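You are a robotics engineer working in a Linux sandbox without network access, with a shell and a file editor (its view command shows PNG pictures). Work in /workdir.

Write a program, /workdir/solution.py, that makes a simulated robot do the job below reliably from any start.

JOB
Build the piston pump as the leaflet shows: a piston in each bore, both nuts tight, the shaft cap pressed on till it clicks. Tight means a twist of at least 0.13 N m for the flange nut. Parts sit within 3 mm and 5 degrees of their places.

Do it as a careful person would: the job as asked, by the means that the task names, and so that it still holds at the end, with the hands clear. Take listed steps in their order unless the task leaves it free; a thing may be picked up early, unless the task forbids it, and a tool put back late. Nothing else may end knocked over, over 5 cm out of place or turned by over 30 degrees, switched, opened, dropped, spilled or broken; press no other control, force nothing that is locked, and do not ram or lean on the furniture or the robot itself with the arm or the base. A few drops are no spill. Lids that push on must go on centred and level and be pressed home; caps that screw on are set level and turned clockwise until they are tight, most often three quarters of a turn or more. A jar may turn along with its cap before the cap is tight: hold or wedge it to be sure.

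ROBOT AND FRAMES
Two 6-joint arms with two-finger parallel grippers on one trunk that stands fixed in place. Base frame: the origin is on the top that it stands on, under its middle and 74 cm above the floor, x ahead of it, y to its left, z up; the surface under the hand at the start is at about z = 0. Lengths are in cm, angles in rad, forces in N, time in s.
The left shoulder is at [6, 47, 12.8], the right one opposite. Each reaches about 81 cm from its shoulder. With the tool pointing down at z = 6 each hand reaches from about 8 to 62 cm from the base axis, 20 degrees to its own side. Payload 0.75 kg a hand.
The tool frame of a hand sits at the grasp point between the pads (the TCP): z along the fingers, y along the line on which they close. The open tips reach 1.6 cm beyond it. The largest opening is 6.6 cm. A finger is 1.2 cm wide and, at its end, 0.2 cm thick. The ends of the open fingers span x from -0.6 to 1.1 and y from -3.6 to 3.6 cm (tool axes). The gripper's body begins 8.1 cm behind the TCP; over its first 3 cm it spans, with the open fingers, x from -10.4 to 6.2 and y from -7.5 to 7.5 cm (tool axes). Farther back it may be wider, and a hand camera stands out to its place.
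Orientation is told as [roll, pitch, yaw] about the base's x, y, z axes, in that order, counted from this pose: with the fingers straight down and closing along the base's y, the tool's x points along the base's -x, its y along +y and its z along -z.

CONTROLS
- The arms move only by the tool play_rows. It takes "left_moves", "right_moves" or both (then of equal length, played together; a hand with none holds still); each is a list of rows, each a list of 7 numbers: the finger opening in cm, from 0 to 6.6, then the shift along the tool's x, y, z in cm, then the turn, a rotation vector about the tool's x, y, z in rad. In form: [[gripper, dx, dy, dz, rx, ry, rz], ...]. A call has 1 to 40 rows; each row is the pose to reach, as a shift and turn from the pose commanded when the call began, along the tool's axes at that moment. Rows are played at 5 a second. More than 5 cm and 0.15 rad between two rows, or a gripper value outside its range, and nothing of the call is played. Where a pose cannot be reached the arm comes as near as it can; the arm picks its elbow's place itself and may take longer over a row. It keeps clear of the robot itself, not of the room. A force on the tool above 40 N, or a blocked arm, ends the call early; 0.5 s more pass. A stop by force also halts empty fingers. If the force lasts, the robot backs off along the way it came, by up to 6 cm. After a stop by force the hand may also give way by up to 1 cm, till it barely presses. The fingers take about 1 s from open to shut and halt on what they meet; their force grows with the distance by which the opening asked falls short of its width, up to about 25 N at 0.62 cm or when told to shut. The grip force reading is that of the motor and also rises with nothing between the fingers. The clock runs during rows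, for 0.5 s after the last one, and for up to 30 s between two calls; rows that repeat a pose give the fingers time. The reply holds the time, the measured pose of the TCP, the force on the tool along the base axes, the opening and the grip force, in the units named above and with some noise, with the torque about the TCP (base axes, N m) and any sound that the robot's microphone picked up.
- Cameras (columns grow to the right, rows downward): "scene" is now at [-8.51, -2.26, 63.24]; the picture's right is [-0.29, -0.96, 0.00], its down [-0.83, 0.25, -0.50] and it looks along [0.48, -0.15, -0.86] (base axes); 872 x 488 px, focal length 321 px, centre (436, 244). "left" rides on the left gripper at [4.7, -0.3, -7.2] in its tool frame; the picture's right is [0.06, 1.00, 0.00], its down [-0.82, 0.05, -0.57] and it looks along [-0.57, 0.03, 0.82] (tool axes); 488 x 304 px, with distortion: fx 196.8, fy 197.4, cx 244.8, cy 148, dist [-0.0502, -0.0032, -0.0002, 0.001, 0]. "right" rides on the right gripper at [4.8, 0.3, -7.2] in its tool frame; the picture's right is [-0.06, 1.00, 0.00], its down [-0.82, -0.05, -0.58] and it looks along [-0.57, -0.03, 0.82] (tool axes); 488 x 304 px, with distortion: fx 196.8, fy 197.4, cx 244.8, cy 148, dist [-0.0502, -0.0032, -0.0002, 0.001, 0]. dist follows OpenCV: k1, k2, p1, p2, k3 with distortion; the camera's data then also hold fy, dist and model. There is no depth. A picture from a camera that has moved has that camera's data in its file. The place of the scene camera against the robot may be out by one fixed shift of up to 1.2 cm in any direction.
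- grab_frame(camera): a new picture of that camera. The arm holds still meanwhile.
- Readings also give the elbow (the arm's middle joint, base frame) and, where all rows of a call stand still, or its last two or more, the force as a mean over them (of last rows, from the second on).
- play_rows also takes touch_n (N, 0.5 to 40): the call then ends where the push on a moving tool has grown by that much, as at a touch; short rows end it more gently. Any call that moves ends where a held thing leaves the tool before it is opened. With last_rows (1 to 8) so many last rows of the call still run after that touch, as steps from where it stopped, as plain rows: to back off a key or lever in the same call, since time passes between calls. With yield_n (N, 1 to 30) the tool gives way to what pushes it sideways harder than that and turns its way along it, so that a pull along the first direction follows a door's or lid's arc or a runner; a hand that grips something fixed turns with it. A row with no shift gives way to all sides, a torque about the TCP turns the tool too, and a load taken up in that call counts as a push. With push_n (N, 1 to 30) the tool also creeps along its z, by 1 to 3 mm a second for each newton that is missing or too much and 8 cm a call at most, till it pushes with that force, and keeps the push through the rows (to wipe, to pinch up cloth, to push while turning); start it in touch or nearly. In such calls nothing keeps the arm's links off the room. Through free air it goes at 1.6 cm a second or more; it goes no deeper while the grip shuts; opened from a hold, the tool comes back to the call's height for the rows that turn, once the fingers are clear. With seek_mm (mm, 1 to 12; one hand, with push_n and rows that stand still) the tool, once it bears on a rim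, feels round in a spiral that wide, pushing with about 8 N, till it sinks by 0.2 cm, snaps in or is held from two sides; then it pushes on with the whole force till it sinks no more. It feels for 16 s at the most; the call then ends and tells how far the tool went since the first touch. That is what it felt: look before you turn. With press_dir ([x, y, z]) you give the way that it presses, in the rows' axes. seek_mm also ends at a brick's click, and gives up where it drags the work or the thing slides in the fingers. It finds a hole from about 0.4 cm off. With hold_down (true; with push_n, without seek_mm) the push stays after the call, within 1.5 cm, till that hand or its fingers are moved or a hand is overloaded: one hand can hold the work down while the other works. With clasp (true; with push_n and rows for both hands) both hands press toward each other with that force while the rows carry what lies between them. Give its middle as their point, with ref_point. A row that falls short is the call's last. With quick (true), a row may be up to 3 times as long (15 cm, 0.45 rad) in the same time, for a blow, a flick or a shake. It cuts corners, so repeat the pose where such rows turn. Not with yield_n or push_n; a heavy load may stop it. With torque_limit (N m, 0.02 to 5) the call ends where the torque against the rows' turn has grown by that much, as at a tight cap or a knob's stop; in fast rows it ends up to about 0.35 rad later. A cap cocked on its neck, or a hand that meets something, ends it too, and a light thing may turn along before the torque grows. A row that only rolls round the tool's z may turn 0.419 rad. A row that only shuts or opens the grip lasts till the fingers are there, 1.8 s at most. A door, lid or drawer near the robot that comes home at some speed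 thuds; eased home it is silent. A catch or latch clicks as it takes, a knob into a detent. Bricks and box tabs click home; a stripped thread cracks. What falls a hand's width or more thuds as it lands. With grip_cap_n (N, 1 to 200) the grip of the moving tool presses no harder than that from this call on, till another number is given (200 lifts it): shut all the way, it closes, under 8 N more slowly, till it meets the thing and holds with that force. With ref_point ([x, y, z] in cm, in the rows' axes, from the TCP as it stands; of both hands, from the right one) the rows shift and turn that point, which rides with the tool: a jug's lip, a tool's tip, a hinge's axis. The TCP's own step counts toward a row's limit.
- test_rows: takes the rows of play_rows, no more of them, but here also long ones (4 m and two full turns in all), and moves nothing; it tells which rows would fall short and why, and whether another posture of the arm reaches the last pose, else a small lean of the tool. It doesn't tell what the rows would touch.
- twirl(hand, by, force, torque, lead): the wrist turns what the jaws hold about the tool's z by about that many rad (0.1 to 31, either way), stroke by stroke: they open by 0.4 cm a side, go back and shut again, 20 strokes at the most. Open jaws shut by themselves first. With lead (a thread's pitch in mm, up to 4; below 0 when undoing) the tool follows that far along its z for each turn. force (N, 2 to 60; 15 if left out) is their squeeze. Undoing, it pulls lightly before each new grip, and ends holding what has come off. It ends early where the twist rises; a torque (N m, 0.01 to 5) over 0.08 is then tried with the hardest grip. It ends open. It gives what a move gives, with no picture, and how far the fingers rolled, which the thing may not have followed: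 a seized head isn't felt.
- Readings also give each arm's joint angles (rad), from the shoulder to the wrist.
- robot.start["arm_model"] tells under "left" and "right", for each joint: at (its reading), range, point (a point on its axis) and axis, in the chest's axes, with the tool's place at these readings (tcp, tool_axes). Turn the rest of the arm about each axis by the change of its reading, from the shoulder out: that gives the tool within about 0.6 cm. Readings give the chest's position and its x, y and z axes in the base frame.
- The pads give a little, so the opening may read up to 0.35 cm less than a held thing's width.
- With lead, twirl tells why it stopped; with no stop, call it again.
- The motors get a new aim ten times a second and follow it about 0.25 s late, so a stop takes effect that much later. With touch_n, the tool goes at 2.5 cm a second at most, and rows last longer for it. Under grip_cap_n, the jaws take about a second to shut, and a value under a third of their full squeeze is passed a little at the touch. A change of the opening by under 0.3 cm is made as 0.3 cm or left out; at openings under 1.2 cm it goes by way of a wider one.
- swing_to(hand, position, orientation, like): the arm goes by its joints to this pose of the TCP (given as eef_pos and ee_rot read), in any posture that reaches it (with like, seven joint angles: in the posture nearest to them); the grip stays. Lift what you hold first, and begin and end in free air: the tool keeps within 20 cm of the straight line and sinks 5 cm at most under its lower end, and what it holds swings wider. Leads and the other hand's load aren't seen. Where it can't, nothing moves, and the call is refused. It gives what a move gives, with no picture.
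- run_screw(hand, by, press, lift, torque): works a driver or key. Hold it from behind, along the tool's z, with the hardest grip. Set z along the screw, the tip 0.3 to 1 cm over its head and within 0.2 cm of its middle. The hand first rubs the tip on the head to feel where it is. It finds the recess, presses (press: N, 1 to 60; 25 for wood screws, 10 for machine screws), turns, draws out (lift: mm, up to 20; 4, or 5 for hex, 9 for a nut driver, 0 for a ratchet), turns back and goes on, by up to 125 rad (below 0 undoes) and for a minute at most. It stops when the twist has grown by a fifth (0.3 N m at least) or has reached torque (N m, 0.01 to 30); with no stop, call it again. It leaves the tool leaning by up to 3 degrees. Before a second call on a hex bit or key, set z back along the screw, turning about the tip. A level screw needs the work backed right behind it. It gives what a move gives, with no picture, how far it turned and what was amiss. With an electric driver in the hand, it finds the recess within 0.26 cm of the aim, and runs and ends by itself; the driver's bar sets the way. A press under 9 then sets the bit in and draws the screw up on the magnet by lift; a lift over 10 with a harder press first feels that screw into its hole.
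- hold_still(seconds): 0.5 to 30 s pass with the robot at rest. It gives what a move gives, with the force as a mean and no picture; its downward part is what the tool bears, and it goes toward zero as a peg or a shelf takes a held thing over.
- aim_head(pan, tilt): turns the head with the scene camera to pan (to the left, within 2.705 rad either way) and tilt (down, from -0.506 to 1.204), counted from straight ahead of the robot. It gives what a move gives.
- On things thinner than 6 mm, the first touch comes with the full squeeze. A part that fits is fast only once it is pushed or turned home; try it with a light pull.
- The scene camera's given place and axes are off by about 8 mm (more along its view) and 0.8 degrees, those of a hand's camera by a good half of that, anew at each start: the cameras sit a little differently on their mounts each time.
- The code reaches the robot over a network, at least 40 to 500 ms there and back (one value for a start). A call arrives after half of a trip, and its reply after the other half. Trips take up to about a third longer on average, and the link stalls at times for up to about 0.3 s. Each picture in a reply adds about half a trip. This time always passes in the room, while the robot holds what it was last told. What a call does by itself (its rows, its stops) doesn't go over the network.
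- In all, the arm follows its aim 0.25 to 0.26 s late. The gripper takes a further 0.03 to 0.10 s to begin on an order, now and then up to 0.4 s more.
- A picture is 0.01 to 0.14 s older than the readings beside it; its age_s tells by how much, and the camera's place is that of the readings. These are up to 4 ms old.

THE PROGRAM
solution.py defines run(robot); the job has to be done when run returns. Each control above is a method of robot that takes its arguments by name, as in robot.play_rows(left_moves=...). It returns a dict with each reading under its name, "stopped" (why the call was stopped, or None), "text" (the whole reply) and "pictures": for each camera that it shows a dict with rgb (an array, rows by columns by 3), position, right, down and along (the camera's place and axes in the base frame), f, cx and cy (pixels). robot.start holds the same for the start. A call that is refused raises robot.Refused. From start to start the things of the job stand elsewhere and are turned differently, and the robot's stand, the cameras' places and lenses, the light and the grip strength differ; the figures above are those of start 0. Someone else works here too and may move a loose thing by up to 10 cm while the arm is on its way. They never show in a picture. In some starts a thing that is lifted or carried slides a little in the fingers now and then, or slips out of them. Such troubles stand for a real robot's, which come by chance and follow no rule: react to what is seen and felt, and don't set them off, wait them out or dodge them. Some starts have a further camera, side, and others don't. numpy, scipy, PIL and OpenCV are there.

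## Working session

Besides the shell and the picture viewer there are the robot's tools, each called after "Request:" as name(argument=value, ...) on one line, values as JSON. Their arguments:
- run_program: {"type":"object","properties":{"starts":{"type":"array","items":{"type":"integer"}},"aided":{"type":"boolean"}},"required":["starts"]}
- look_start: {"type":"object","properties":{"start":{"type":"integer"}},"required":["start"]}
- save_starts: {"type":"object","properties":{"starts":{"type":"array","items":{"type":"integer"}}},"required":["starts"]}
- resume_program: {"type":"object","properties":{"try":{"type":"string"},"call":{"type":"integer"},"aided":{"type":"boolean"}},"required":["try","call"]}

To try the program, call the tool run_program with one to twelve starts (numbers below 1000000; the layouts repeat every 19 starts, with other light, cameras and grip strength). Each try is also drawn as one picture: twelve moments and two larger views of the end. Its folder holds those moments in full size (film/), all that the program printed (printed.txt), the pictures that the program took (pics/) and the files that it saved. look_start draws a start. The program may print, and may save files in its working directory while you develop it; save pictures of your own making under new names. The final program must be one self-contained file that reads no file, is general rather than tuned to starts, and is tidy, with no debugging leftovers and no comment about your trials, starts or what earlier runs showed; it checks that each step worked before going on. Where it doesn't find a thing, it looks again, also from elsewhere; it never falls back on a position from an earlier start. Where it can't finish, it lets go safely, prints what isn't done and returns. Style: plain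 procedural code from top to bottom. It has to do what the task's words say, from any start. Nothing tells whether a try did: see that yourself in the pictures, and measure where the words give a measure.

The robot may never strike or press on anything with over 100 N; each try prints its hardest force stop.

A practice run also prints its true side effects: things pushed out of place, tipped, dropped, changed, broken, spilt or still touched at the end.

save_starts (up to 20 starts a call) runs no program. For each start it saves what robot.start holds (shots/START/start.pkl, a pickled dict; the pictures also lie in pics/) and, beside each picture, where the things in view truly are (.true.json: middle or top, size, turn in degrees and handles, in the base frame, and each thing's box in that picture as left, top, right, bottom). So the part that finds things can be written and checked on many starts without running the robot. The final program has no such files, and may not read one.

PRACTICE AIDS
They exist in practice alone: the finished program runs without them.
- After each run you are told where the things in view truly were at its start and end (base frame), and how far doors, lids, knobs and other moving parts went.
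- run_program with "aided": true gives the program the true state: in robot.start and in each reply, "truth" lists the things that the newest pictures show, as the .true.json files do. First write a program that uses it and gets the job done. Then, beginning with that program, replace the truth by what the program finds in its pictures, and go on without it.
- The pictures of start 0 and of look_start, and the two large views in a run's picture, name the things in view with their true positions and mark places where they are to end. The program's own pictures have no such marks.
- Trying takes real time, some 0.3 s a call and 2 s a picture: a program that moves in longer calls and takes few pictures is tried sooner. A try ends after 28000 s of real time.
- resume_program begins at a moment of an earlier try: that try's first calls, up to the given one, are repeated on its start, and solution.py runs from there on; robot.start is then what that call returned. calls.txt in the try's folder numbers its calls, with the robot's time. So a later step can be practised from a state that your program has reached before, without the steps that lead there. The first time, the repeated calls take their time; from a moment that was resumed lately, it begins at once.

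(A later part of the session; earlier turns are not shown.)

```bash
cd /workdir/dev; wc -l src/*.py; cat src/a_geometry.py src/b_arm.py
```

```text
  223 src/a_geometry.py
  304 src/b_arm.py
  241 src/c_vision.py
  201 src/d_find.py
  244 src/e_plan.py
  175 src/f_search.py
  269 src/g_work.py
  171 src/h_special.py
   58 src/i_main.py
 1886 total
"""Assembles the piston pump with two arms and their hand cameras.

Every thing has an edge model. Fitting these models to the pictures feeds one Kalman filter, which holds the poses
of the things together with the errors of the arms and cameras. Lengths are in cm, angles in rad.
"""
from collections import namedtuple

import cv2
import numpy as np
from scipy.spatial.transform import Rotation

HANDS = ('left', 'right')
ARMS = {}
BODIES = {}
STATE = {}
TURN = 2 * np.pi
inv = np.linalg.inv
norm = np.linalg.norm


class Mishap(Exception):
    """The part that it names is not where it should be, and has to be found again."""


class Stuck(Exception):
    """The job cannot go on."""


# ---------------------------------------------------------------- poses

def frame(position=(0, 0, 0), rotation=(0, 0, 0)):
    pose = np.eye(4)
    pose[:3, :3] = cv2.Rodrigues(np.array(rotation, float))[0]
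    pose[:3, 3] = position
    return pose


def upright(x=0.0, y=0.0, z=0.0, yaw=0.0):
    return frame((x, y, z), (0, 0, yaw))


def raised(pose, height):
    return upright(z=height) @ pose


def twist(pose):
    return np.r_[pose[:3, 3], Rotation.from_matrix(pose[:3, :3]).as_rotvec()]


def adjoint(pose):
    turn = pose[:3, :3]
    return np.block([[turn, np.cross(pose[:3, 3], turn.T).T], [np.zeros((3, 3)), turn]])


def moved(pose, points):
    return points @ pose[:3, :3].T + pose[:3, 3]


def yaw_of(pose):
    return np.arctan2(pose[1, 0], pose[0, 0])


def lean_of(pose):
    return np.arccos(np.clip(pose[2, 2], -1, 1))


def levelled(pose):
    return upright(*pose[:3, 3], yaw_of(pose))


def wrapped(angle, period=TURN):
    return (angle + period / 2) % period - period / 2


def polar(radius, angle):
    return radius * np.cos(angle), radius * np.sin(angle)


# ---------------------------------------------------------------- shapes
# A shape is a list of pieces: ('edge', points with tangents), ('wall', an upright cylinder whose outline depends
# on the view) and ('solid', the faces of a convex volume, which hides edges and is kept clear of).

FACES = 22


def ring(radius, z, x=0.0, y=0.0, start=0.0, end=TURN):
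    count = int(np.clip(max(radius, 1.3) * (end - start) / 0.3, 6, 44))
    angle = start + (end - start) * (np.arange(count) + 0.5) / count
    cos, sin = np.cos(angle), np.sin(angle)
    return [('edge', np.c_[x + radius * cos, y + radius * sin, z + 0 * cos, -sin, cos, 0 * cos])]


def line(first, last, spacing=0.6):
    first, span = np.array(first, float), np.subtract(last, first)
    count = int(np.clip(norm(span) / spacing, 3, 28))
    share = (np.arange(count)[:, None] + 0.5) / count
    return [('edge', np.c_[first + share * span, np.tile(span / norm(span), (count, 1))])]


def outline(corners, z):
    return [piece for k in range(len(corners)) for piece in line((*corners[k - 1], z), (*corners[k], z))]


def solid(faces):
    faces = np.array(faces, float)
    return [('solid', np.resize(faces / norm(faces[:, :3], axis=1, keepdims=True), (FACES, 4)))]


def prism(angles, reaches, bottom, top, x=0.0, y=0.0):
    cos, sin = np.cos(angles), np.sin(angles)
    return solid([*np.c_[cos, sin, 0 * cos, reaches + x * cos + y * sin], (0, 0, 1, top), (0, 0, -1, -bottom)])


def cuboid(length, width, bottom, top, x=0.0, y=0.0):
    return prism(np.arange(4) * TURN / 4, np.array([length, width, length, width]) / 2, bottom, top, x, y)


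def block(length, width, bottom, top, x=0.0, y=0.0):
    corners = [(x + a * length / 2, y + b * width / 2) for a, b in ((-1, -1), (1, -1), (1, 1), (-1, 1))]
    return outline(corners, top) + cuboid(length, width, bottom, top, x, y)


def rod(radius, bottom, top, x=0.0, y=0.0):
    return [('wall', (x, y, radius, bottom, top))] + prism(np.arange(20) * TURN / 20, radius * 0.99, bottom, top, x, y)


def disc(radius, bottom, top, x=0.0, y=0.0):
    return rod(radius, bottom, top, x, y) + ring(radius, top, x, y) + ring(radius, bottom, x, y)


def seven_holes(radius, z):
    return [piece for k in range(7) for piece in ring(radius, z, *polar(BORE_CIRCLE, k * TURN / 7))]


def flange(bottom, top):
    bend = np.arccos((4.0 - 1.6) / STUD)
    pieces = []
    for z in (bottom, top):
        for side, base in ((1, 0.0), (-1, np.pi)):
            pieces += ring(1.6, z, side * STUD, 0, base - bend, base + bend)
            pieces += ring(4.0, z, 0, 0, base + bend, base + np.pi - bend)
            for flank in (base + bend, base - bend):
                x, y = polar(1.6, flank)
                pieces += line((*polar(4.0, flank), z), (side * STUD + x, y, z))
    half = np.array([-bend, -0.8, -0.4, 0, 0.4, 0.8, bend, 1.45, 1.69])
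    angles = np.r_[half, half + np.pi]
    return pieces + prism(angles, np.maximum(4.0, STUD * np.abs(np.cos(angles)) + 1.6) - 0.03, bottom, top)


def fingers(opening):
    pieces = []
    for side in (1, -1):
        y = opening / 2
        pieces += line((0.915, side * (y + 0.299), 1.4), (1.505, side * (y + 1.616), -1.6), 0.22)
        pieces += line((0.0, side * (y - 0.009), 1.628), (0.75, side * (y + 0.007), 1.66), 0.15)
        pieces += line((-0.195, side * (y + 0.019), 1.4), (-2.318, side * (y + 0.605), -4.4), 0.22)
        pieces += solid([(0, 0, 1, 1.6), (0, 0, -1, 7.0), (1, 0, 0.197, 1.17), (-1, 0, 0.366, 0.69),
                         (0, -side, -0.101, -y - 0.18), (0, side, 0.439, y + 0.89)])
        pieces += cuboid(2.6, 2.5, -7.0, -2.6, 1.3, side * (y + 1.7))
    return pieces


STUD = 6.8
BORE_CIRCLE = 2.1
PISTON_SOCKETS = [(-6, -2), (-2, -2), (2, -2), (6, -2), (-4, 2), (0, 2), (4, 2)]
HEXAGON = [polar(0.98, (k + 0.5) * TURN / 6) for k in range(6)]
SHAPES = {
    'base': block(22, 12, 0, 1.2) + flange(1.2, 4.0) + rod(0.79, 4.0, 5.5) + ring(0.66, 5.6)
    + [piece for x in (-1, 1) for piece in rod(0.49, 4.0, 6.9, x * STUD) + ring(0.41, 7.0, x * STUD)
       + cuboid(1.5, 2.0, 1.2, 2.8, x * 2.1, -4.2) + ring(0.75, 1.3, x * 10, 5) + ring(0.75, 1.3, x * 10, -5)],
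    'plate rack': block(25, 8, 0, 1.2),
    'piston rack': block(17, 8.4, 0, 1.2) + [piece for at in PISTON_SOCKETS for piece in block(2.4, 2.4, 1.2, 3, *at)],
    'shaft rack': block(16, 9, 0, 1.2) + block(3.2, 3.2, 1.2, 4, 5.5, 2.2),
    'valve plate': disc(2.88, 0, 0.6) + ring(0.91, 0.6)
    + [piece for r in (1.83, 2.36) for a in (0, np.pi) for piece in ring(r, 0.6, start=a + 0.5, end=a + 2.6)],
    'barrel': disc(2.88, 0, 3.97) + rod(1.0, 4, 5) + ring(1.0, 5) + ring(0.87, 5) + seven_holes(0.6, 3.97),
    'collar': disc(1.49, 0, 0.9) + rod(1.25, 0.9, 1.4) + ring(1.25, 1.4) + ring(1.09, 1.4),
    'retainer': disc(2.88, 0, 0.4) + ring(1.325, 0.4) + seven_holes(0.61, 0.4),
    'piston': disc(0.79, 4.27, 4.7) + rod(0.52, 3.5, 4.27) + ring(0.48, 3.45) + disc(0.545, 0.03, 3.04),
    'shaft': rod(0.79, 0.1, 10.7) + ring(0.72, 10.78) + ring(0.75, 0.05),
    'thrust plate': disc(2.88, 0, 0.6) + ring(0.91, 0.6),
    'bearing': disc(1.74, 0, 1.1) + ring(0.87, 1.1) + ring(1.12, 1.1) + ring(1.43, 1.1),
    'housing': flange(0, 1.2) + disc(3.58, 1.2, 7.8) + disc(2.39, 7.8, 9.8) + ring(0.95, 9.8)
    + ring(0.54, 1.2, STUD) + ring(0.54, 1.2, -STUD),
    'nut': rod(1.09, 0, 0.2) + ring(1.09, 0.2) + ring(0.5, 1.4) + prism(np.arange(6) * TURN / 6, 0.84, 0, 1.4)
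    + outline(HEXAGON, 1.4) + [piece for corner in HEXAGON for piece in line((*corner, 0.3), (*corner, 1.3))],
    'cap': disc(1.09, 0, 1.9),
    'leaflet': [piece for x in (-21, 21) for piece in line((x, 0, 0), (x, 15.3, 26.4), 1.5)]
    + line((-21, 0, 0.1), (21, 0, 0.1), 1.5) + line((-21, 15.3, 26.4), (21, 15.3, 26.4), 1.5)
    + solid([(1, 0, 0, 21), (-1, 0, 0, 21), (0, 0, -1, 0), (0, 0, 1, 26.5), (0, -26.4, 15.3, 0), (0, 26.5, 3.7, 511)]),
}
RACKS = {
    'plate rack': {'valve plate': (-8.5, 0, 2.4), 'retainer': (0, 0, 2.4), 'thrust plate': (8.5, 0, 2.4)},
    'piston rack': {f'piston {k + 1}': (*at, 1.2) for k, at in enumerate(PISTON_SOCKETS)},
    'shaft rack': {'collar': (-5.5, 2.2, 1.2), 'bearing': (0, 2.0, 1.2), 'shaft': (5.5, 2.2, 1.2),
                   'nut 1': (-5.5, -2.6, 1.2), 'nut 2': (-0.5, -2.6, 1.2), 'cap': (4.5, -2.8, 1.2)},
}
# A part's width between the pads, the height at which they pinch it, how far the fingertips reach past that, the
# opening to come with, its own height, and how many turned poses of it look the same.
Part = namedtuple('Part', 'width pinch depth opening height symmetry')
ROUND = 42
PARTS = {'valve plate': Part(5.76, 0.35, 0.25, 6.6, 0.6, 2), 'barrel': Part(5.76, 3.1, 0.9, 6.6, 5.0, 7),
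         'collar': Part(2.98, 0.6, 0.35, 4.0, 1.4, ROUND), 'retainer': Part(5.76, 0.2, 0.4, 6.6, 0.4, 7),
         'piston': Part(1.38, 4.48, 1.25, 3.0, 4.7, ROUND), 'shaft': Part(1.58, 7.4, 1.1, 2.8, 10.8, ROUND),
         'thrust plate': Part(5.76, 0.3, 0.4, 6.6, 0.6, ROUND), 'bearing': Part(3.48, 0.65, 0.4, 4.5, 1.1, ROUND),
         'housing': Part(4.78, 9.0, 0.8, 6.2, 9.8, 2), 'nut': Part(1.68, 0.9, 0.5, 2.8, 1.4, 6),
         'cap': Part(2.18, 1.3, 0.7, 3.2, 1.9, ROUND)}
# How the long parts lie when they have fallen over, and where along them they are pinched then.
LYING = {'piston': (frame((-2.4, 0, 0.55), (0, 1.51, 0)), 4.45), 'shaft': (frame((-5.4, 0, 0.79), (0, TURN / 4, 0)), 7.0)}


def kind_of(name):
    return name.rstrip(' 1234567')


def part_of(name):
    return PARTS[kind_of(name)]


def pieces_of(shape, kind):
    return [data for sort, data in shape if sort == kind]


# ---------------------------------------------------------------- arm geometry

LOWEST = np.array([-2.95, -1.70, 0.10, -2.95, 0.15, -2.92])
HIGHEST = np.array([2.95, 1.17, 3.00, 2.95, 2.15, 2.92])
POINTING_DOWN = np.diag([-1.0, 1.0, -1.0, 1.0])


def about_y(angle):
    cos, sin = np.cos(angle), np.sin(angle)
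    return np.array([[cos, 0, sin], [0, 1, 0], [-sin, 0, cos]])


def about_z(angle):
    cos, sin = np.cos(angle), np.sin(angle)
    return np.array([[cos, -sin, 0], [sin, cos, 0], [0, 0, 1]])


def links(hand, q):
    """The tool's pose at these joint angles, with a point on each joint's axis and the axes."""
    upper = about_z(q[0]) @ about_y(q[1])
    fore = upper @ about_y(q[2]) @ about_z(q[3])
    tool = np.eye(4)
    tool[:3, :3] = fore @ about_y(q[4]) @ about_z(q[5])
    shoulder = ARMS[hand]['shoulder']
    elbow = shoulder + upper @ (6, 0, 30)
    wrist = elbow + 30 * fore[:, 2]
    tool[:3, 3] = wrist + 20 * tool[:3, 2]
    return (tool, np.array([shoulder, shoulder, elbow, wrist, wrist, wrist]),
            np.array([(0, 0, 1), upper[:, 1], upper[:, 1], fore[:, 2], fore[:, 1], tool[:3, 2]]))


def joints_for(hand, tool):
    wrist = tool[:3, 3] - 20 * tool[:3, 2] - ARMS[hand]['shoulder']
    upper, crank = np.hypot(6, 30), np.arctan2(6, 30)
    bend = np.arccos(np.clip((wrist @ wrist - upper ** 2 - 900) / (60 * upper), -1, 1))
    waist = np.arctan2(wrist[1], wrist[0])
    rise = np.arctan2(np.hypot(*wrist[:2]), wrist[2]) - np.arctan2(30 * np.sin(bend), upper + 30 * np.cos(bend))
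    rest = (about_z(waist) @ about_y(rise + bend)).T @ tool[:3, :3]
    return np.array([waist, rise - crank, bend + crank, np.arctan2(rest[1, 2], rest[0, 2]),
                     np.arccos(np.clip(rest[2, 2], -1, 1)), np.arctan2(rest[2, 1], -rest[2, 0])])


def in_range(q, margin=0.0):
    return bool(np.all(q > LOWEST + margin) and np.all(q < HIGHEST - margin) and q[2] > 0.45 + margin)


def error_terms(q):
    """How the eight error parameters (six offsets, and the sag of shoulder and elbow) show in the joints."""
    terms = np.eye(6, 8)
    terms[2, 7] = np.sin(q[1] + q[2]) - 0.8
    terms[1, 6] = np.sin(q[1] + 0.2) + 0.6 * terms[2, 7] - 0.4
    return terms


def true_tool(hand, q):
    """Where the tool truly is when the motors read q."""
    arm = ARMS[hand]
    tool = links(hand, q + error_terms(q) @ arm['errors'][:8])[0]
    return frame(arm['errors'][8:11]) @ tool @ frame(arm['errors'][11:14], arm['errors'][14:])


def motor_angles(hand, tool):
    """What the motors must read for the tool to be truly at this pose."""
    errors = ARMS[hand]['errors']
    q = joints_for(hand, frame(-errors[8:11]) @ tool @ inv(frame(errors[11:14], errors[14:])))
    return q - error_terms(q) @ errors[:8]


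def tool_pose(position, heading, tilt=0.0):
    """The tool at a position, its camera looking along the heading, its fingers tilted that way from straight down."""
    return upright(*position, heading) @ frame(rotation=(0, -tilt, 0)) @ POINTING_DOWN


def bearing_from(hand, point):
    shoulder = ARMS[hand]['shoulder']
    return np.arctan2(point[1] - shoulder[1], point[0] - shoulder[0])


def range_from(hand, point):
    return norm(point[:2] - ARMS[hand]['shoulder'][:2])


# ---------------------------------------------------------------- the filter

SLOT = 6
DRIFT = np.array([0.06, 0.06, 0.06, 0.003, 0.003, 0.003])
ARM_DOUBT = np.r_[0.015, 0.015, 0.015, 0.03, 0.03, 0.03, 0.008, 0.008, 0.6, 0.6, 0.6, DRIFT]
MOUNT_DOUBT = (0.3, 0.3, 0.55, 0.006, 0.006, 0.006)
MOUNTS = {'left': frame((4.76, -0.28, -7.15), (-0.4898, -0.4619, 1.4594)),
          'right': frame((4.76, 0.29, -7.15), (-0.4686, -0.4981, 1.5740))}


def new_slot(size):
    used = len(STATE['cov'])
    STATE['cov'] = np.pad(STATE['cov'], (0, size))
    return slice(used, used + size)


def forget(slot, doubt):
    STATE['cov'][slot, :] = 0
    STATE['cov'][:, slot] = 0
    STATE['cov'][slot, slot] = np.diag(np.square(doubt))


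def about(pose, doubt):
    """A doubt that is given in a frame which is placed relative to a body."""
    return adjoint(pose) * doubt


def loosen(name, doubt):
    slot, spread = BODIES[name]['slot'], np.diag(doubt) if np.ndim(doubt) == 1 else doubt
    STATE['cov'][slot, slot] += spread @ spread.T


def place_body(name, parent, pose, doubt):
    """Enters a body, or enters it anew, at a pose relative to its parent: another body, a hand or the room (None)."""
    slot = BODIES[name]['slot'] if name in BODIES else STATE['spare'].pop() if STATE['spare'] else new_slot(SLOT)
    BODIES[name] = {'parent': parent, 'pose': pose, 'slot': slot}
    forget(slot, doubt)


def pose_of(name):
    if name is None:
        return np.eye(4)
    if name in ARMS:
        return true_tool(name, ARMS[name]['q'])
    return pose_of(BODIES[name]['parent']) @ BODIES[name]['pose']


def sensitivity(name):
    """How a body's pose in the room changes with the filter's state."""
    if name is None:
        return np.zeros((6, len(STATE['cov'])))
    if name in BODIES:
        result = sensitivity(BODIES[name]['parent'])
        result[:, BODIES[name]['slot']] += adjoint(pose_of(name))
        return result
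    arm = ARMS[name]
    terms = error_terms(arm['q'])
    _, points, axes = links(name, arm['q'] + terms @ arm['errors'][:8])
    result = sensitivity(None)
    result[:, arm['slot']] = np.c_[np.c_[np.cross(points, axes), axes].T @ terms, np.eye(6, 3), adjoint(pose_of(name))]
    return result


def relative(name, other):
    """A body's pose as seen from another, how that changes with the state, and its covariance."""
    pose = pose_of(name)
    change = adjoint(inv(pose)) @ (sensitivity(name) - sensitivity(other))
    return inv(pose_of(other)) @ pose, change, change @ STATE['cov'] @ change.T + 1e-9 * np.eye(6)


def take_in(name, other, pose, cov):
    """Updates the filter with a better pose and covariance of one body relative to another."""
    _, change, prior = relative(name, other)
    gain = STATE['cov'] @ change.T @ inv(prior)
    for _ in range(3):
        step = gain @ twist(inv(pose_of(name)) @ pose_of(other) @ pose)
        for arm in ARMS.values():
            arm['errors'] = arm['errors'] + step[arm['slot']]
        for body in BODIES.values():
            body['pose'] = body['pose'] @ frame(step[body['slot']][:3], step[body['slot']][3:])
    result = STATE['cov'] - gain @ (prior - cov) @ gain.T
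    STATE['cov'] = (result + result.T) / 2


def let_drift(hand, keep):
    """The part of an arm's error that its model does not explain fades and is renewed as the arm moves."""
    arm = ARMS[hand]
    slot = slice(arm['slot'].stop - SLOT, arm['slot'].stop)
    arm['errors'][-SLOT:] *= keep
    STATE['cov'][slot, :] *= keep
    STATE['cov'][:, slot] *= keep
    STATE['cov'][slot, slot] += np.diag((1 - keep ** 2) * DRIFT ** 2)


def read_tool(reply, hand):
    turn = Rotation.from_euler('xyz', reply[hand + '_ee_rot']).as_rotvec()
    return frame(reply[hand + '_eef_pos'], turn) @ POINTING_DOWN


def note(reply):
    for hand, arm in ARMS.items():
        q = joints_for(hand, read_tool(reply, hand))
        let_drift(hand, np.exp(-0.002 - norm(q - arm['q']) / 0.5))
        arm['q'], arm['width'] = q, reply[hand + '_width']
    sounds = reply['text'].partition('heard:')[2]
    STATE['clicks'] += 'click' in sounds or 'snap' in sounds
    return reply


def begin(robot):
    start = robot.start
    BODIES.clear()
    STATE.update(robot=robot, cov=np.zeros((0, 0)), spare=[], clicks=0, busy=None, last_seen={},
                 stock={part for parts in RACKS.values() for part in parts})
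    for hand in HANDS:
        arm = ARMS[hand] = {'shoulder': np.round(np.add(start['chest position'], start['arm_model'][hand]['point'][1]), 1),
                            'errors': np.zeros(len(ARM_DOUBT)), 'slot': new_slot(len(ARM_DOUBT)), 'trims': {},
                            'width': start[hand + '_width'], 'opening': OPEN, 'held': None, 'in step': False}
        tool = read_tool(start, hand)
        arm['q'] = arm['command'] = joints_for(hand, tool)
        arm['camera shift'] = start['pictures'][hand]['position'] - (tool @ MOUNTS[hand])[:3, 3]
        forget(arm['slot'], ARM_DOUBT)
        place_body(hand + ' camera', hand, MOUNTS[hand], MOUNT_DOUBT)
        place_body(hand + ' fingers', hand, np.eye(4), np.full(6, 1e-4))


# ---------------------------------------------------------------- moving

OPEN = 6.6
# How far a command has to lead its joint to lower or to raise the angle, and how that grows with the arm's reach.
LEAD = np.array([[-4, -32, -14, -4, -5, -4], [4, -2, 1, 4, 6, 4]]) / 1000
LEAD_PER_CM = np.array([[0, -0.85, 0, 0, 0, 0], [0, -0.4, 0, 0, 0, 0]]) / 1000
ROWS_PER_CALL = 28


def rows_through(hand, commands, openings):
    """Pairs of opening and joint command, with steps that are too long for a row split up."""
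    steps, last = [], ARMS[hand]['command']
    for opening, q in zip(openings, commands):
        change = twist(inv(links(hand, last)[0]) @ links(hand, q)[0])
        longest_turn = 0.4 if np.array_equal(q[:5], last[:5]) else 0.135
        count = 1 + int(max(norm(change[:3]) / 4.5, norm(change[3:]) / longest_turn))
        steps += [(opening, between) for between in np.linspace(last, q, count + 1)[1:]]
        last = q
    return steps


def send(hand, commands, openings=(), **options):
    """Plays joint commands as rows. The first rows may have openings of their own; the others have the arm's."""
    arm = ARMS[hand]
    steps = rows_through(hand, commands, [*openings] + [arm['opening']] * len(commands))
    while True:
        batch, steps = steps[:ROWS_PER_CALL], steps[ROWS_PER_CALL:]
        back = inv(links(hand, arm['command'])[0])
        rows = [[float(opening), *twist(back @ links(hand, q)[0]).tolist()] for opening, q in batch]
        reply = note(STATE['robot'].play_rows(**{hand + '_moves': rows}, **options))
        arm['command'] = arm['q'] if reply['stopped'] else batch[-1][1]
        arm['in step'] &= not reply['stopped']
        if arm['held'] and arm['width'] < part_of(arm['held']).width - 0.7:
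            raise Mishap(arm['held'])
        if reply['stopped'] or not steps:
            return reply


def leads(hand, q):
    """The leads that lower, hold and raise each joint's angle in this posture."""
    lower, higher = LEAD + LEAD_PER_CM * (range_from(hand, links(hand, q)[1][3]) - 35)
    return np.array([lower, (lower + higher) / 2, higher])


def follow(hand, path, trim=0.0, **options):
    """Runs through joint angles, with each command leading its joint by what friction takes in that direction."""
    rest, way, commands = ARMS[hand]['q'], np.ones(6, int), []
    for q in path:
        going = np.abs(q - rest) > 0.0008
        way, rest = np.where(going, 2 * (q > rest), way), np.where(going, q, rest)
        commands.append(q + leads(hand, q)[way, np.arange(6)] + trim)
    return send(hand, commands, **options)


def timed(hand, path, speed):
    """Resamples a dense joint path into rows of at most that many cm, easing in and out."""
    tools = [links(hand, q)[0] for q in path]
    steps = np.array([twist(inv(a) @ b) for a, b in zip(tools, tools[1:])])
    lengths = np.maximum(norm(steps[:, :3], axis=1) / speed, norm(steps[:, 3:], axis=1) / 0.095)
    along = np.r_[0, np.cumsum(lengths + 1e-9)]
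    count = int(np.ceil(along[-1] + min(1.4, along[-1] * 0.7)))
    pace = np.minimum(1, 0.45 * np.minimum(np.arange(count) + 1, np.arange(count, 0, -1)))
    marks = np.cumsum(pace) / pace.sum() * along[-1]
    return np.array([np.interp(marks, along, column) for column in np.transpose(path)]).T


def straight(hand, first, last):
    """Joint angles along a straight line between two true poses of the tool."""
    change = twist(inv(first) @ last)
    count = 2 + int(max(norm(change[:3]), norm(change[3:]) * 15))
    return [motor_angles(hand, first @ frame(change[:3] * k, change[3:] * k)) for k in np.linspace(0, 1, count)]


def slide(hand, tool, speed=2.0):
    return follow(hand, timed(hand, straight(hand, pose_of(hand), tool), speed))


def set_grip(hand, opening):
    ARMS[hand]['opening'] = opening
    return send(hand, [ARMS[hand]['command']] * 2)


def get_in_step(hand):
    """Rows count from the commanded pose, which is known only roughly after a stop. A swing sets it exactly."""
    arm = ARMS[hand]
    q = np.clip(arm['q'], LOWEST, HIGHEST) - (0, 0.02, 0, 0, 0, 0)
    goal = links(hand, q)[0] @ POINTING_DOWN
    try:
        reply = note(STATE['robot'].swing_to(
            hand=hand, position=goal[:3, 3].tolist(), like=np.insert(q, 2, 0).tolist(),
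            orientation=Rotation.from_matrix(goal[:3, :3]).as_euler('xyz').tolist()))
    except STATE['robot'].Refused:
        return
    arm['command'], arm['in step'] = arm['q'] if reply['stopped'] else q, not reply['stopped']
```

```bash
cd /workdir/dev; cat src/g_work.py
```

```text
# ---------------------------------------------------------------- taking and putting

IN_GRIP = np.array([0.05, 0.03, 0.06, 0.012, 0.03, 0.015])
SAGGED = (0.03, 0.03, 0.6, 0.005, 0.005, 0.005)
SLIPPED = (0.3, 0.03, 0.5, 0.02, 0.2, 0.06)
IN_PLACE = np.array([0.05, 0.05, 0.03, 0.008, 0.008, 0.03])
ASKEW = (0.25, 0.25, 0.4, 0.08, 0.08, 0.1)
PLAY = {'shaft': (0.5, 0.5, 1, 2.5, 2.5, 1), 'piston': (1.5, 1.5, 2, 8, 8, 0.1), 'nut': (1, 1, 2, 3, 3, 3)}
OVERSHOOT = {'piston': 1.5, 'bearing': 2.6, 'cap': 2.0}
# Where to try again when a part meets the rim: the camera tells least well how far ahead a part is.
RETRIES = ((0, 0), (0.11, 0), (-0.11, 0), (0, 0.1), (0, -0.1), (0.22, 0), (-0.22, 0))
# A place for a part: what carries it, its pose on that, the height over it at which it meets the first rim, and the
# height at which it is let go if it is then pressed or screwed home.
Seat = namedtuple('Seat', 'carrier pose gate release', defaults=[0])


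def resting_pose(name):
    pose = pose_of(name)
    return pose if lean_of(pose) > 0.12 else levelled(pose)


def seat_pose(seat):
    return levelled(pose_of(seat.carrier)) @ seat.pose


def off_seat(name, seat):
    return inv(seat.pose) @ relative(name, seat.carrier)[0]


def on_pump(name):
    return name in BODIES and BODIES[name]['parent'] in ('base', 'barrel')


def refit_round(view, seat):
    """Fits what carries a seat, and on the pump also the parts that guide the next ones."""
    if seat.carrier in RACKS:
        track(view, seat.carrier, NUDGED)
    else:
        for name in ['base'] + [name for name in ('retainer', 'barrel', 'shaft', 'housing') if on_pump(name)]:
            fit(view, name, 0.5)


def loosen_pump():
    for name in filter(on_pump, ('retainer', 'barrel', 'shaft')):
        loosen(name, IN_PLACE * (0.5, 0.5, 0, 0.5, 0.5, 2 if name == 'retainer' else 0.5))


def check_place(hand, name):
    """Makes sure that a part still stands where it was seen."""
    view, parent = look(hand), BODIES[name]['parent']
    fit(view, hand + ' fingers')
    if parent in RACKS and visible_edges(view, parent)[1] > 0.2 and not track(view, parent, NUDGED):
        raise Mishap(parent)
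    if not track(view, name, NUDGED * (0.4 if parent else 1)):
        raise Mishap(name)


def check_hold(name, share, seat=None):
    """Sees how a part sits in the fingers, and where it is against its seat."""
    view, pose = look(BODIES[name]['parent']), pose_of(name)
    if seat:
        refit_round(view, seat)
    pads = inv(BODIES[name]['pose']) @ frame(TIP - (0, 0, part_of(name).depth))
    loosen(name, about(pads, IN_GRIP * share))
    return track(view, name, about(inv(pose) @ frame(pose[:3, 3]), SAGGED), about(pads, SLIPPED))


def take(name, hand, grip):
    arm, part = ARMS[hand], part_of(name)

    def above(height):
        return raised(resting_pose(name) @ grip, height)
    clear = 1.3 if is_lying(pose_of(name)) else part.height - part.pinch + part.depth
    arm['opening'] = part.opening
    travel(hand, above(max(clear + 3.2, SAFE_HEIGHT - moved(above(0), TIP)[2])))
    check_place(hand, name)
    use_trim(hand, 'take', BODIES[name]['parent'] or name)
    dive(hand, above(clear + 1.0), TIP)
    check_place(hand, name)
    line_up(hand, above(0.08), TIP, 0.11, max(2.2, clear + 1))
    set_grip(hand, 0)
    if abs(arm['width'] + 0.1 - part.width) > 0.33:
        raise Mishap(name)
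    held = inv(pose_of(hand)) @ pose_of(name)
    place_body(name, hand, frame((0, -moved(held, np.array([0, 0, part.pinch]))[1], 0)) @ held, np.zeros(6))
    arm['held'] = name
    STATE['stock'].discard(name)
    slide(hand, raised(pose_of(hand), 4.0), 1.0)
    check_hold(name, 1)


def aim(name, seat, height):
    """The tool's pose that holds a part this high over its seat, in line with what guides it there."""
    pose = raised(seat_pose(seat), height)
    if seat.carrier == 'barrel' and on_pump('shaft'):
        shaft = pose_of('shaft')
        pose[:2, 3] = (shaft[:3, 3] + shaft[:3, 2] * min(10.8, pose[2, 3] - shaft[2, 3]))[:2]
    elif seat.carrier == 'barrel' and kind_of(name) == 'piston':
        holes = moved(pose_of('retainer'), np.array([(*polar(BORE_CIRCLE, k * TURN / 7), 0.4) for k in range(7)]))
        pose[:2, 3] += 0.7 * (holes[norm(holes - pose[:3, 3], axis=1).argmin()] - pose[:3, 3])[:2]
    return pose @ inv(BODIES[name]['pose'])


def foot_of(name):
    return BODIES[name]['pose'][:3, 3]


def retainer_tilt(name):
    """The retainer rocks on its collar under the lightest touch, so its tilt tells when a piston bears on it."""
    view, cov = look(BODIES[name]['parent']), STATE['cov'].copy()
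    x, y = relative(name, 'retainer')[0][:2, 3]
    pivot = upright(yaw=np.arctan2(y, x)) @ upright(1.49)
    loosen('retainer', about(pivot, (0.04, 0.04, 0.005, 0.02, 0.1, 0.03)))
    found = best_fit(view, 'retainer')
    STATE['cov'] = cov
    if found['merit'] < 0.4:
        return 1.0
    return twist(inv(relative('retainer', view['camera'])[0] @ pivot) @ found['pose'] @ pivot)[4]


def stand_piston(name, seat):
    """Sets a piston's foot into the mouth of its hole. The arm's own creep does the last millimetres."""
    hand, goal = BODIES[name]['parent'], aim(name, seat, seat.release)
    outward = np.array([*polar(0.2, bearing_from(hand, goal[:3, 3])), 1])
    line_up(hand, frame(0.3 * outward) @ goal, foot_of(name), 0.055)
    for _ in range(10):
        height = -miss(hand, goal, foot_of(name))[2]
        if height < -0.06 or height < 0.14 and retainer_tilt(name) > 0.03:
            break
        wait(np.clip((height - 0.1) * 20, 1, 4))


def has_entered(name, seat, lean):
    """Whether a part is on its seat, or far enough in to be pressed or screwed home."""
    off = off_seat(name, seat)
    return norm(off[:2, 3]) < 0.4 and off[2, 3] < max(seat.release + 0.33, seat.gate - 0.55 if seat.release else 0) and lean_of(off) < lean


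def insert(name, seat):
    """Lines a part up over the first rim on its way, dives through it and goes on down."""
    hand, bottom = BODIES[name]['parent'], max(seat.release, 0.1)
    for attempt, (ahead, aside) in enumerate(RETRIES):
        offset = frame(about_z(yaw_of(pose_of(hand) @ POINTING_DOWN)) @ (ahead, aside, 0))
        line_up(hand, offset @ aim(name, seat, seat.gate + 0.3), foot_of(name), 0.07 if seat.gate else 0.3)
        dive(hand, offset @ aim(name, seat, max(seat.gate - 0.6, bottom - 0.05)), foot_of(name), learn=False)
        if off_seat(name, seat)[2, 3] > bottom + 0.1:
            push_down(hand, offset @ aim(name, seat, bottom), foot_of(name), OVERSHOOT.get(kind_of(name), 1.2) + 0.15 * attempt)
        check_hold(name, 0.5)
        if has_entered(name, seat, 0.15):
            return
        slide(hand, aim(name, seat, seat.gate + 0.8), 1.0)
        if not ARMS[hand]['in step']:
            get_in_step(hand)
        loosen_pump()
        check_hold(name, 1, seat)
    raise Stuck(f'the {name} does not go on')


def let_go(hand, opening, rise):
    ARMS[hand]['held'] = None
    set_grip(hand, opening)
    slide(hand, raised(pose_of(hand), rise), 1.0)


def headroom(name, seat):
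    """How high over its seat a part has to come in: the housing passes over the whole shaft."""
    return 12.4 if name == 'housing' and seat.carrier else seat.gate


def check_rest(hand, name, seat):
    """Sees how a part has come to rest."""
    view = look(hand)
    if seat.carrier:
        fit(view, 'base' if on_pump(name) else seat.carrier, 0.5)
    seen = track(view, name, ASKEW)
    refit_round(view, seat)
    return seen


def put(name, seat):
    hand, entry = BODIES[name]['parent'], headroom(name, seat)
    travel(hand, aim(name, seat, entry + 3.0))
    check_hold(name, 0.25, seat)
    use_trim(hand, 'put', kind_of(name), seat.carrier)
    dive(hand, aim(name, seat, entry + 0.9), foot_of(name))
    check_hold(name, 0 if kind_of(name) == 'piston' else 0.25, seat)
    if entry > seat.gate:
        lower(hand, aim(name, seat, seat.gate + 1.0), 0.6)
        check_hold(name, 0.25, seat)
    if kind_of(name) == 'piston' and seat.release > seat.gate - 0.5:
        stand_piston(name, seat)
    else:
        insert(name, seat)
    height = max(seat.release, off_seat(name, seat)[2, 3] - 0.15) if seat.release else 0
    doubt = IN_PLACE * PLAY.get(kind_of(name), 1) if seat.carrier else (0.3, 0.3, 0.02, 0.002, 0.002, 0.05)
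    place_body(name, seat.carrier, raised(seat.pose, height), doubt)
    part = part_of(name)
    let_go(hand, part.opening, part.height - part.pinch + 3)
    loosen_pump()
    seen = seat.release or check_rest(hand, name, seat)
    if entry - height > 4.5:
        slide(hand, raised(pose_of(hand), entry - height - 2), 1.0)
    if not seen:
        raise Mishap(name)


def carry(name, seat):
    """Takes a part to a seat with one hand, if one can reach both. Tells whether it could."""
    cost, hand, grip, goal = plan_move(name, resting_pose(name), seat_pose(seat), headroom(name, seat) + 2.6)
    if cost < np.inf:
        take(name, hand, grip)
        put(name, seat._replace(pose=inv(levelled(pose_of(seat.carrier))) @ goal))
    return cost < np.inf


def free_spots(name):
    """Places on the table with room round them, those that are nearest to both arms first."""
    solids = obstacles([name])[1:]
    spots = [spot for spot in grid(np.arange(14, 51, 4), np.arange(-32, 33, 4), (0,))
             if clearance(spot + grid((-4, 0, 4), (-4, 0, 4), (1, 5)), solids) > 2]
    return [upright(*spot) for spot in sorted(spots, key=lambda spot: max(range_from(hand, spot) for hand in HANDS))]


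def hand_over(name, seat):
    """Sets a part down on the table, at the place from which it is taken on to its seat most easily."""
    ways = []
    for spot in free_spots(name)[:40]:
        cost = plan_move(name, spot, seat_pose(seat), headroom(name, seat) + 2.6)[0]
        cost += plan_move(name, resting_pose(name), spot, 2.6)[0] if cost < np.inf else 0
        ways += [(cost, spot)] if cost < np.inf else []
        if len(ways) == 6:
            break
    if not ways:
        raise Stuck(f'the {name} is out of reach')
    carry(name, Seat(None, min(ways, key=lambda way: way[0])[1], 0))


def recover(name):
    """Gets the hand clear after a mishap, and forgets the thing that it happened to."""
    hand = STATE['busy']
    lose(name)
    let_go(hand, max(ARMS[hand]['opening'], min(OPEN, ARMS[hand]['width'] + 1.2)), 4.0)
    loosen_pump()


def is_seated(name, seat):
    turned = name in ('valve plate', 'retainer') and abs(wrapped(yaw_of(off_seat(name, seat)), TURN / part_of(name).symmetry)) > 0.08
    return on_pump(name) and not turned and has_entered(name, seat, 0.2 if kind_of(name) == 'piston' else 0.09)


def install(name, seat):
    """Brings a part to its seat, from wherever it is or gets to."""
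    for _ in range(10):
        try:
            if name not in BODIES:
                find(name, seat)
            if is_seated(name, seat):
                return
            if is_lying(pose_of(name)):
                rack = rack_of(name)
                if rack not in BODIES or not carry(name, Seat(rack, frame(RACKS[rack][name]), 1.8 if rack == 'piston rack' else 2.8)):
                    raise Stuck(f'the {name} lies out of reach')
            elif not carry(name, seat):
                hand_over(name, seat)
        except Mishap as mishap:
            recover(mishap.args[0])
    raise Stuck(f'the {name} does not stay in place')
```

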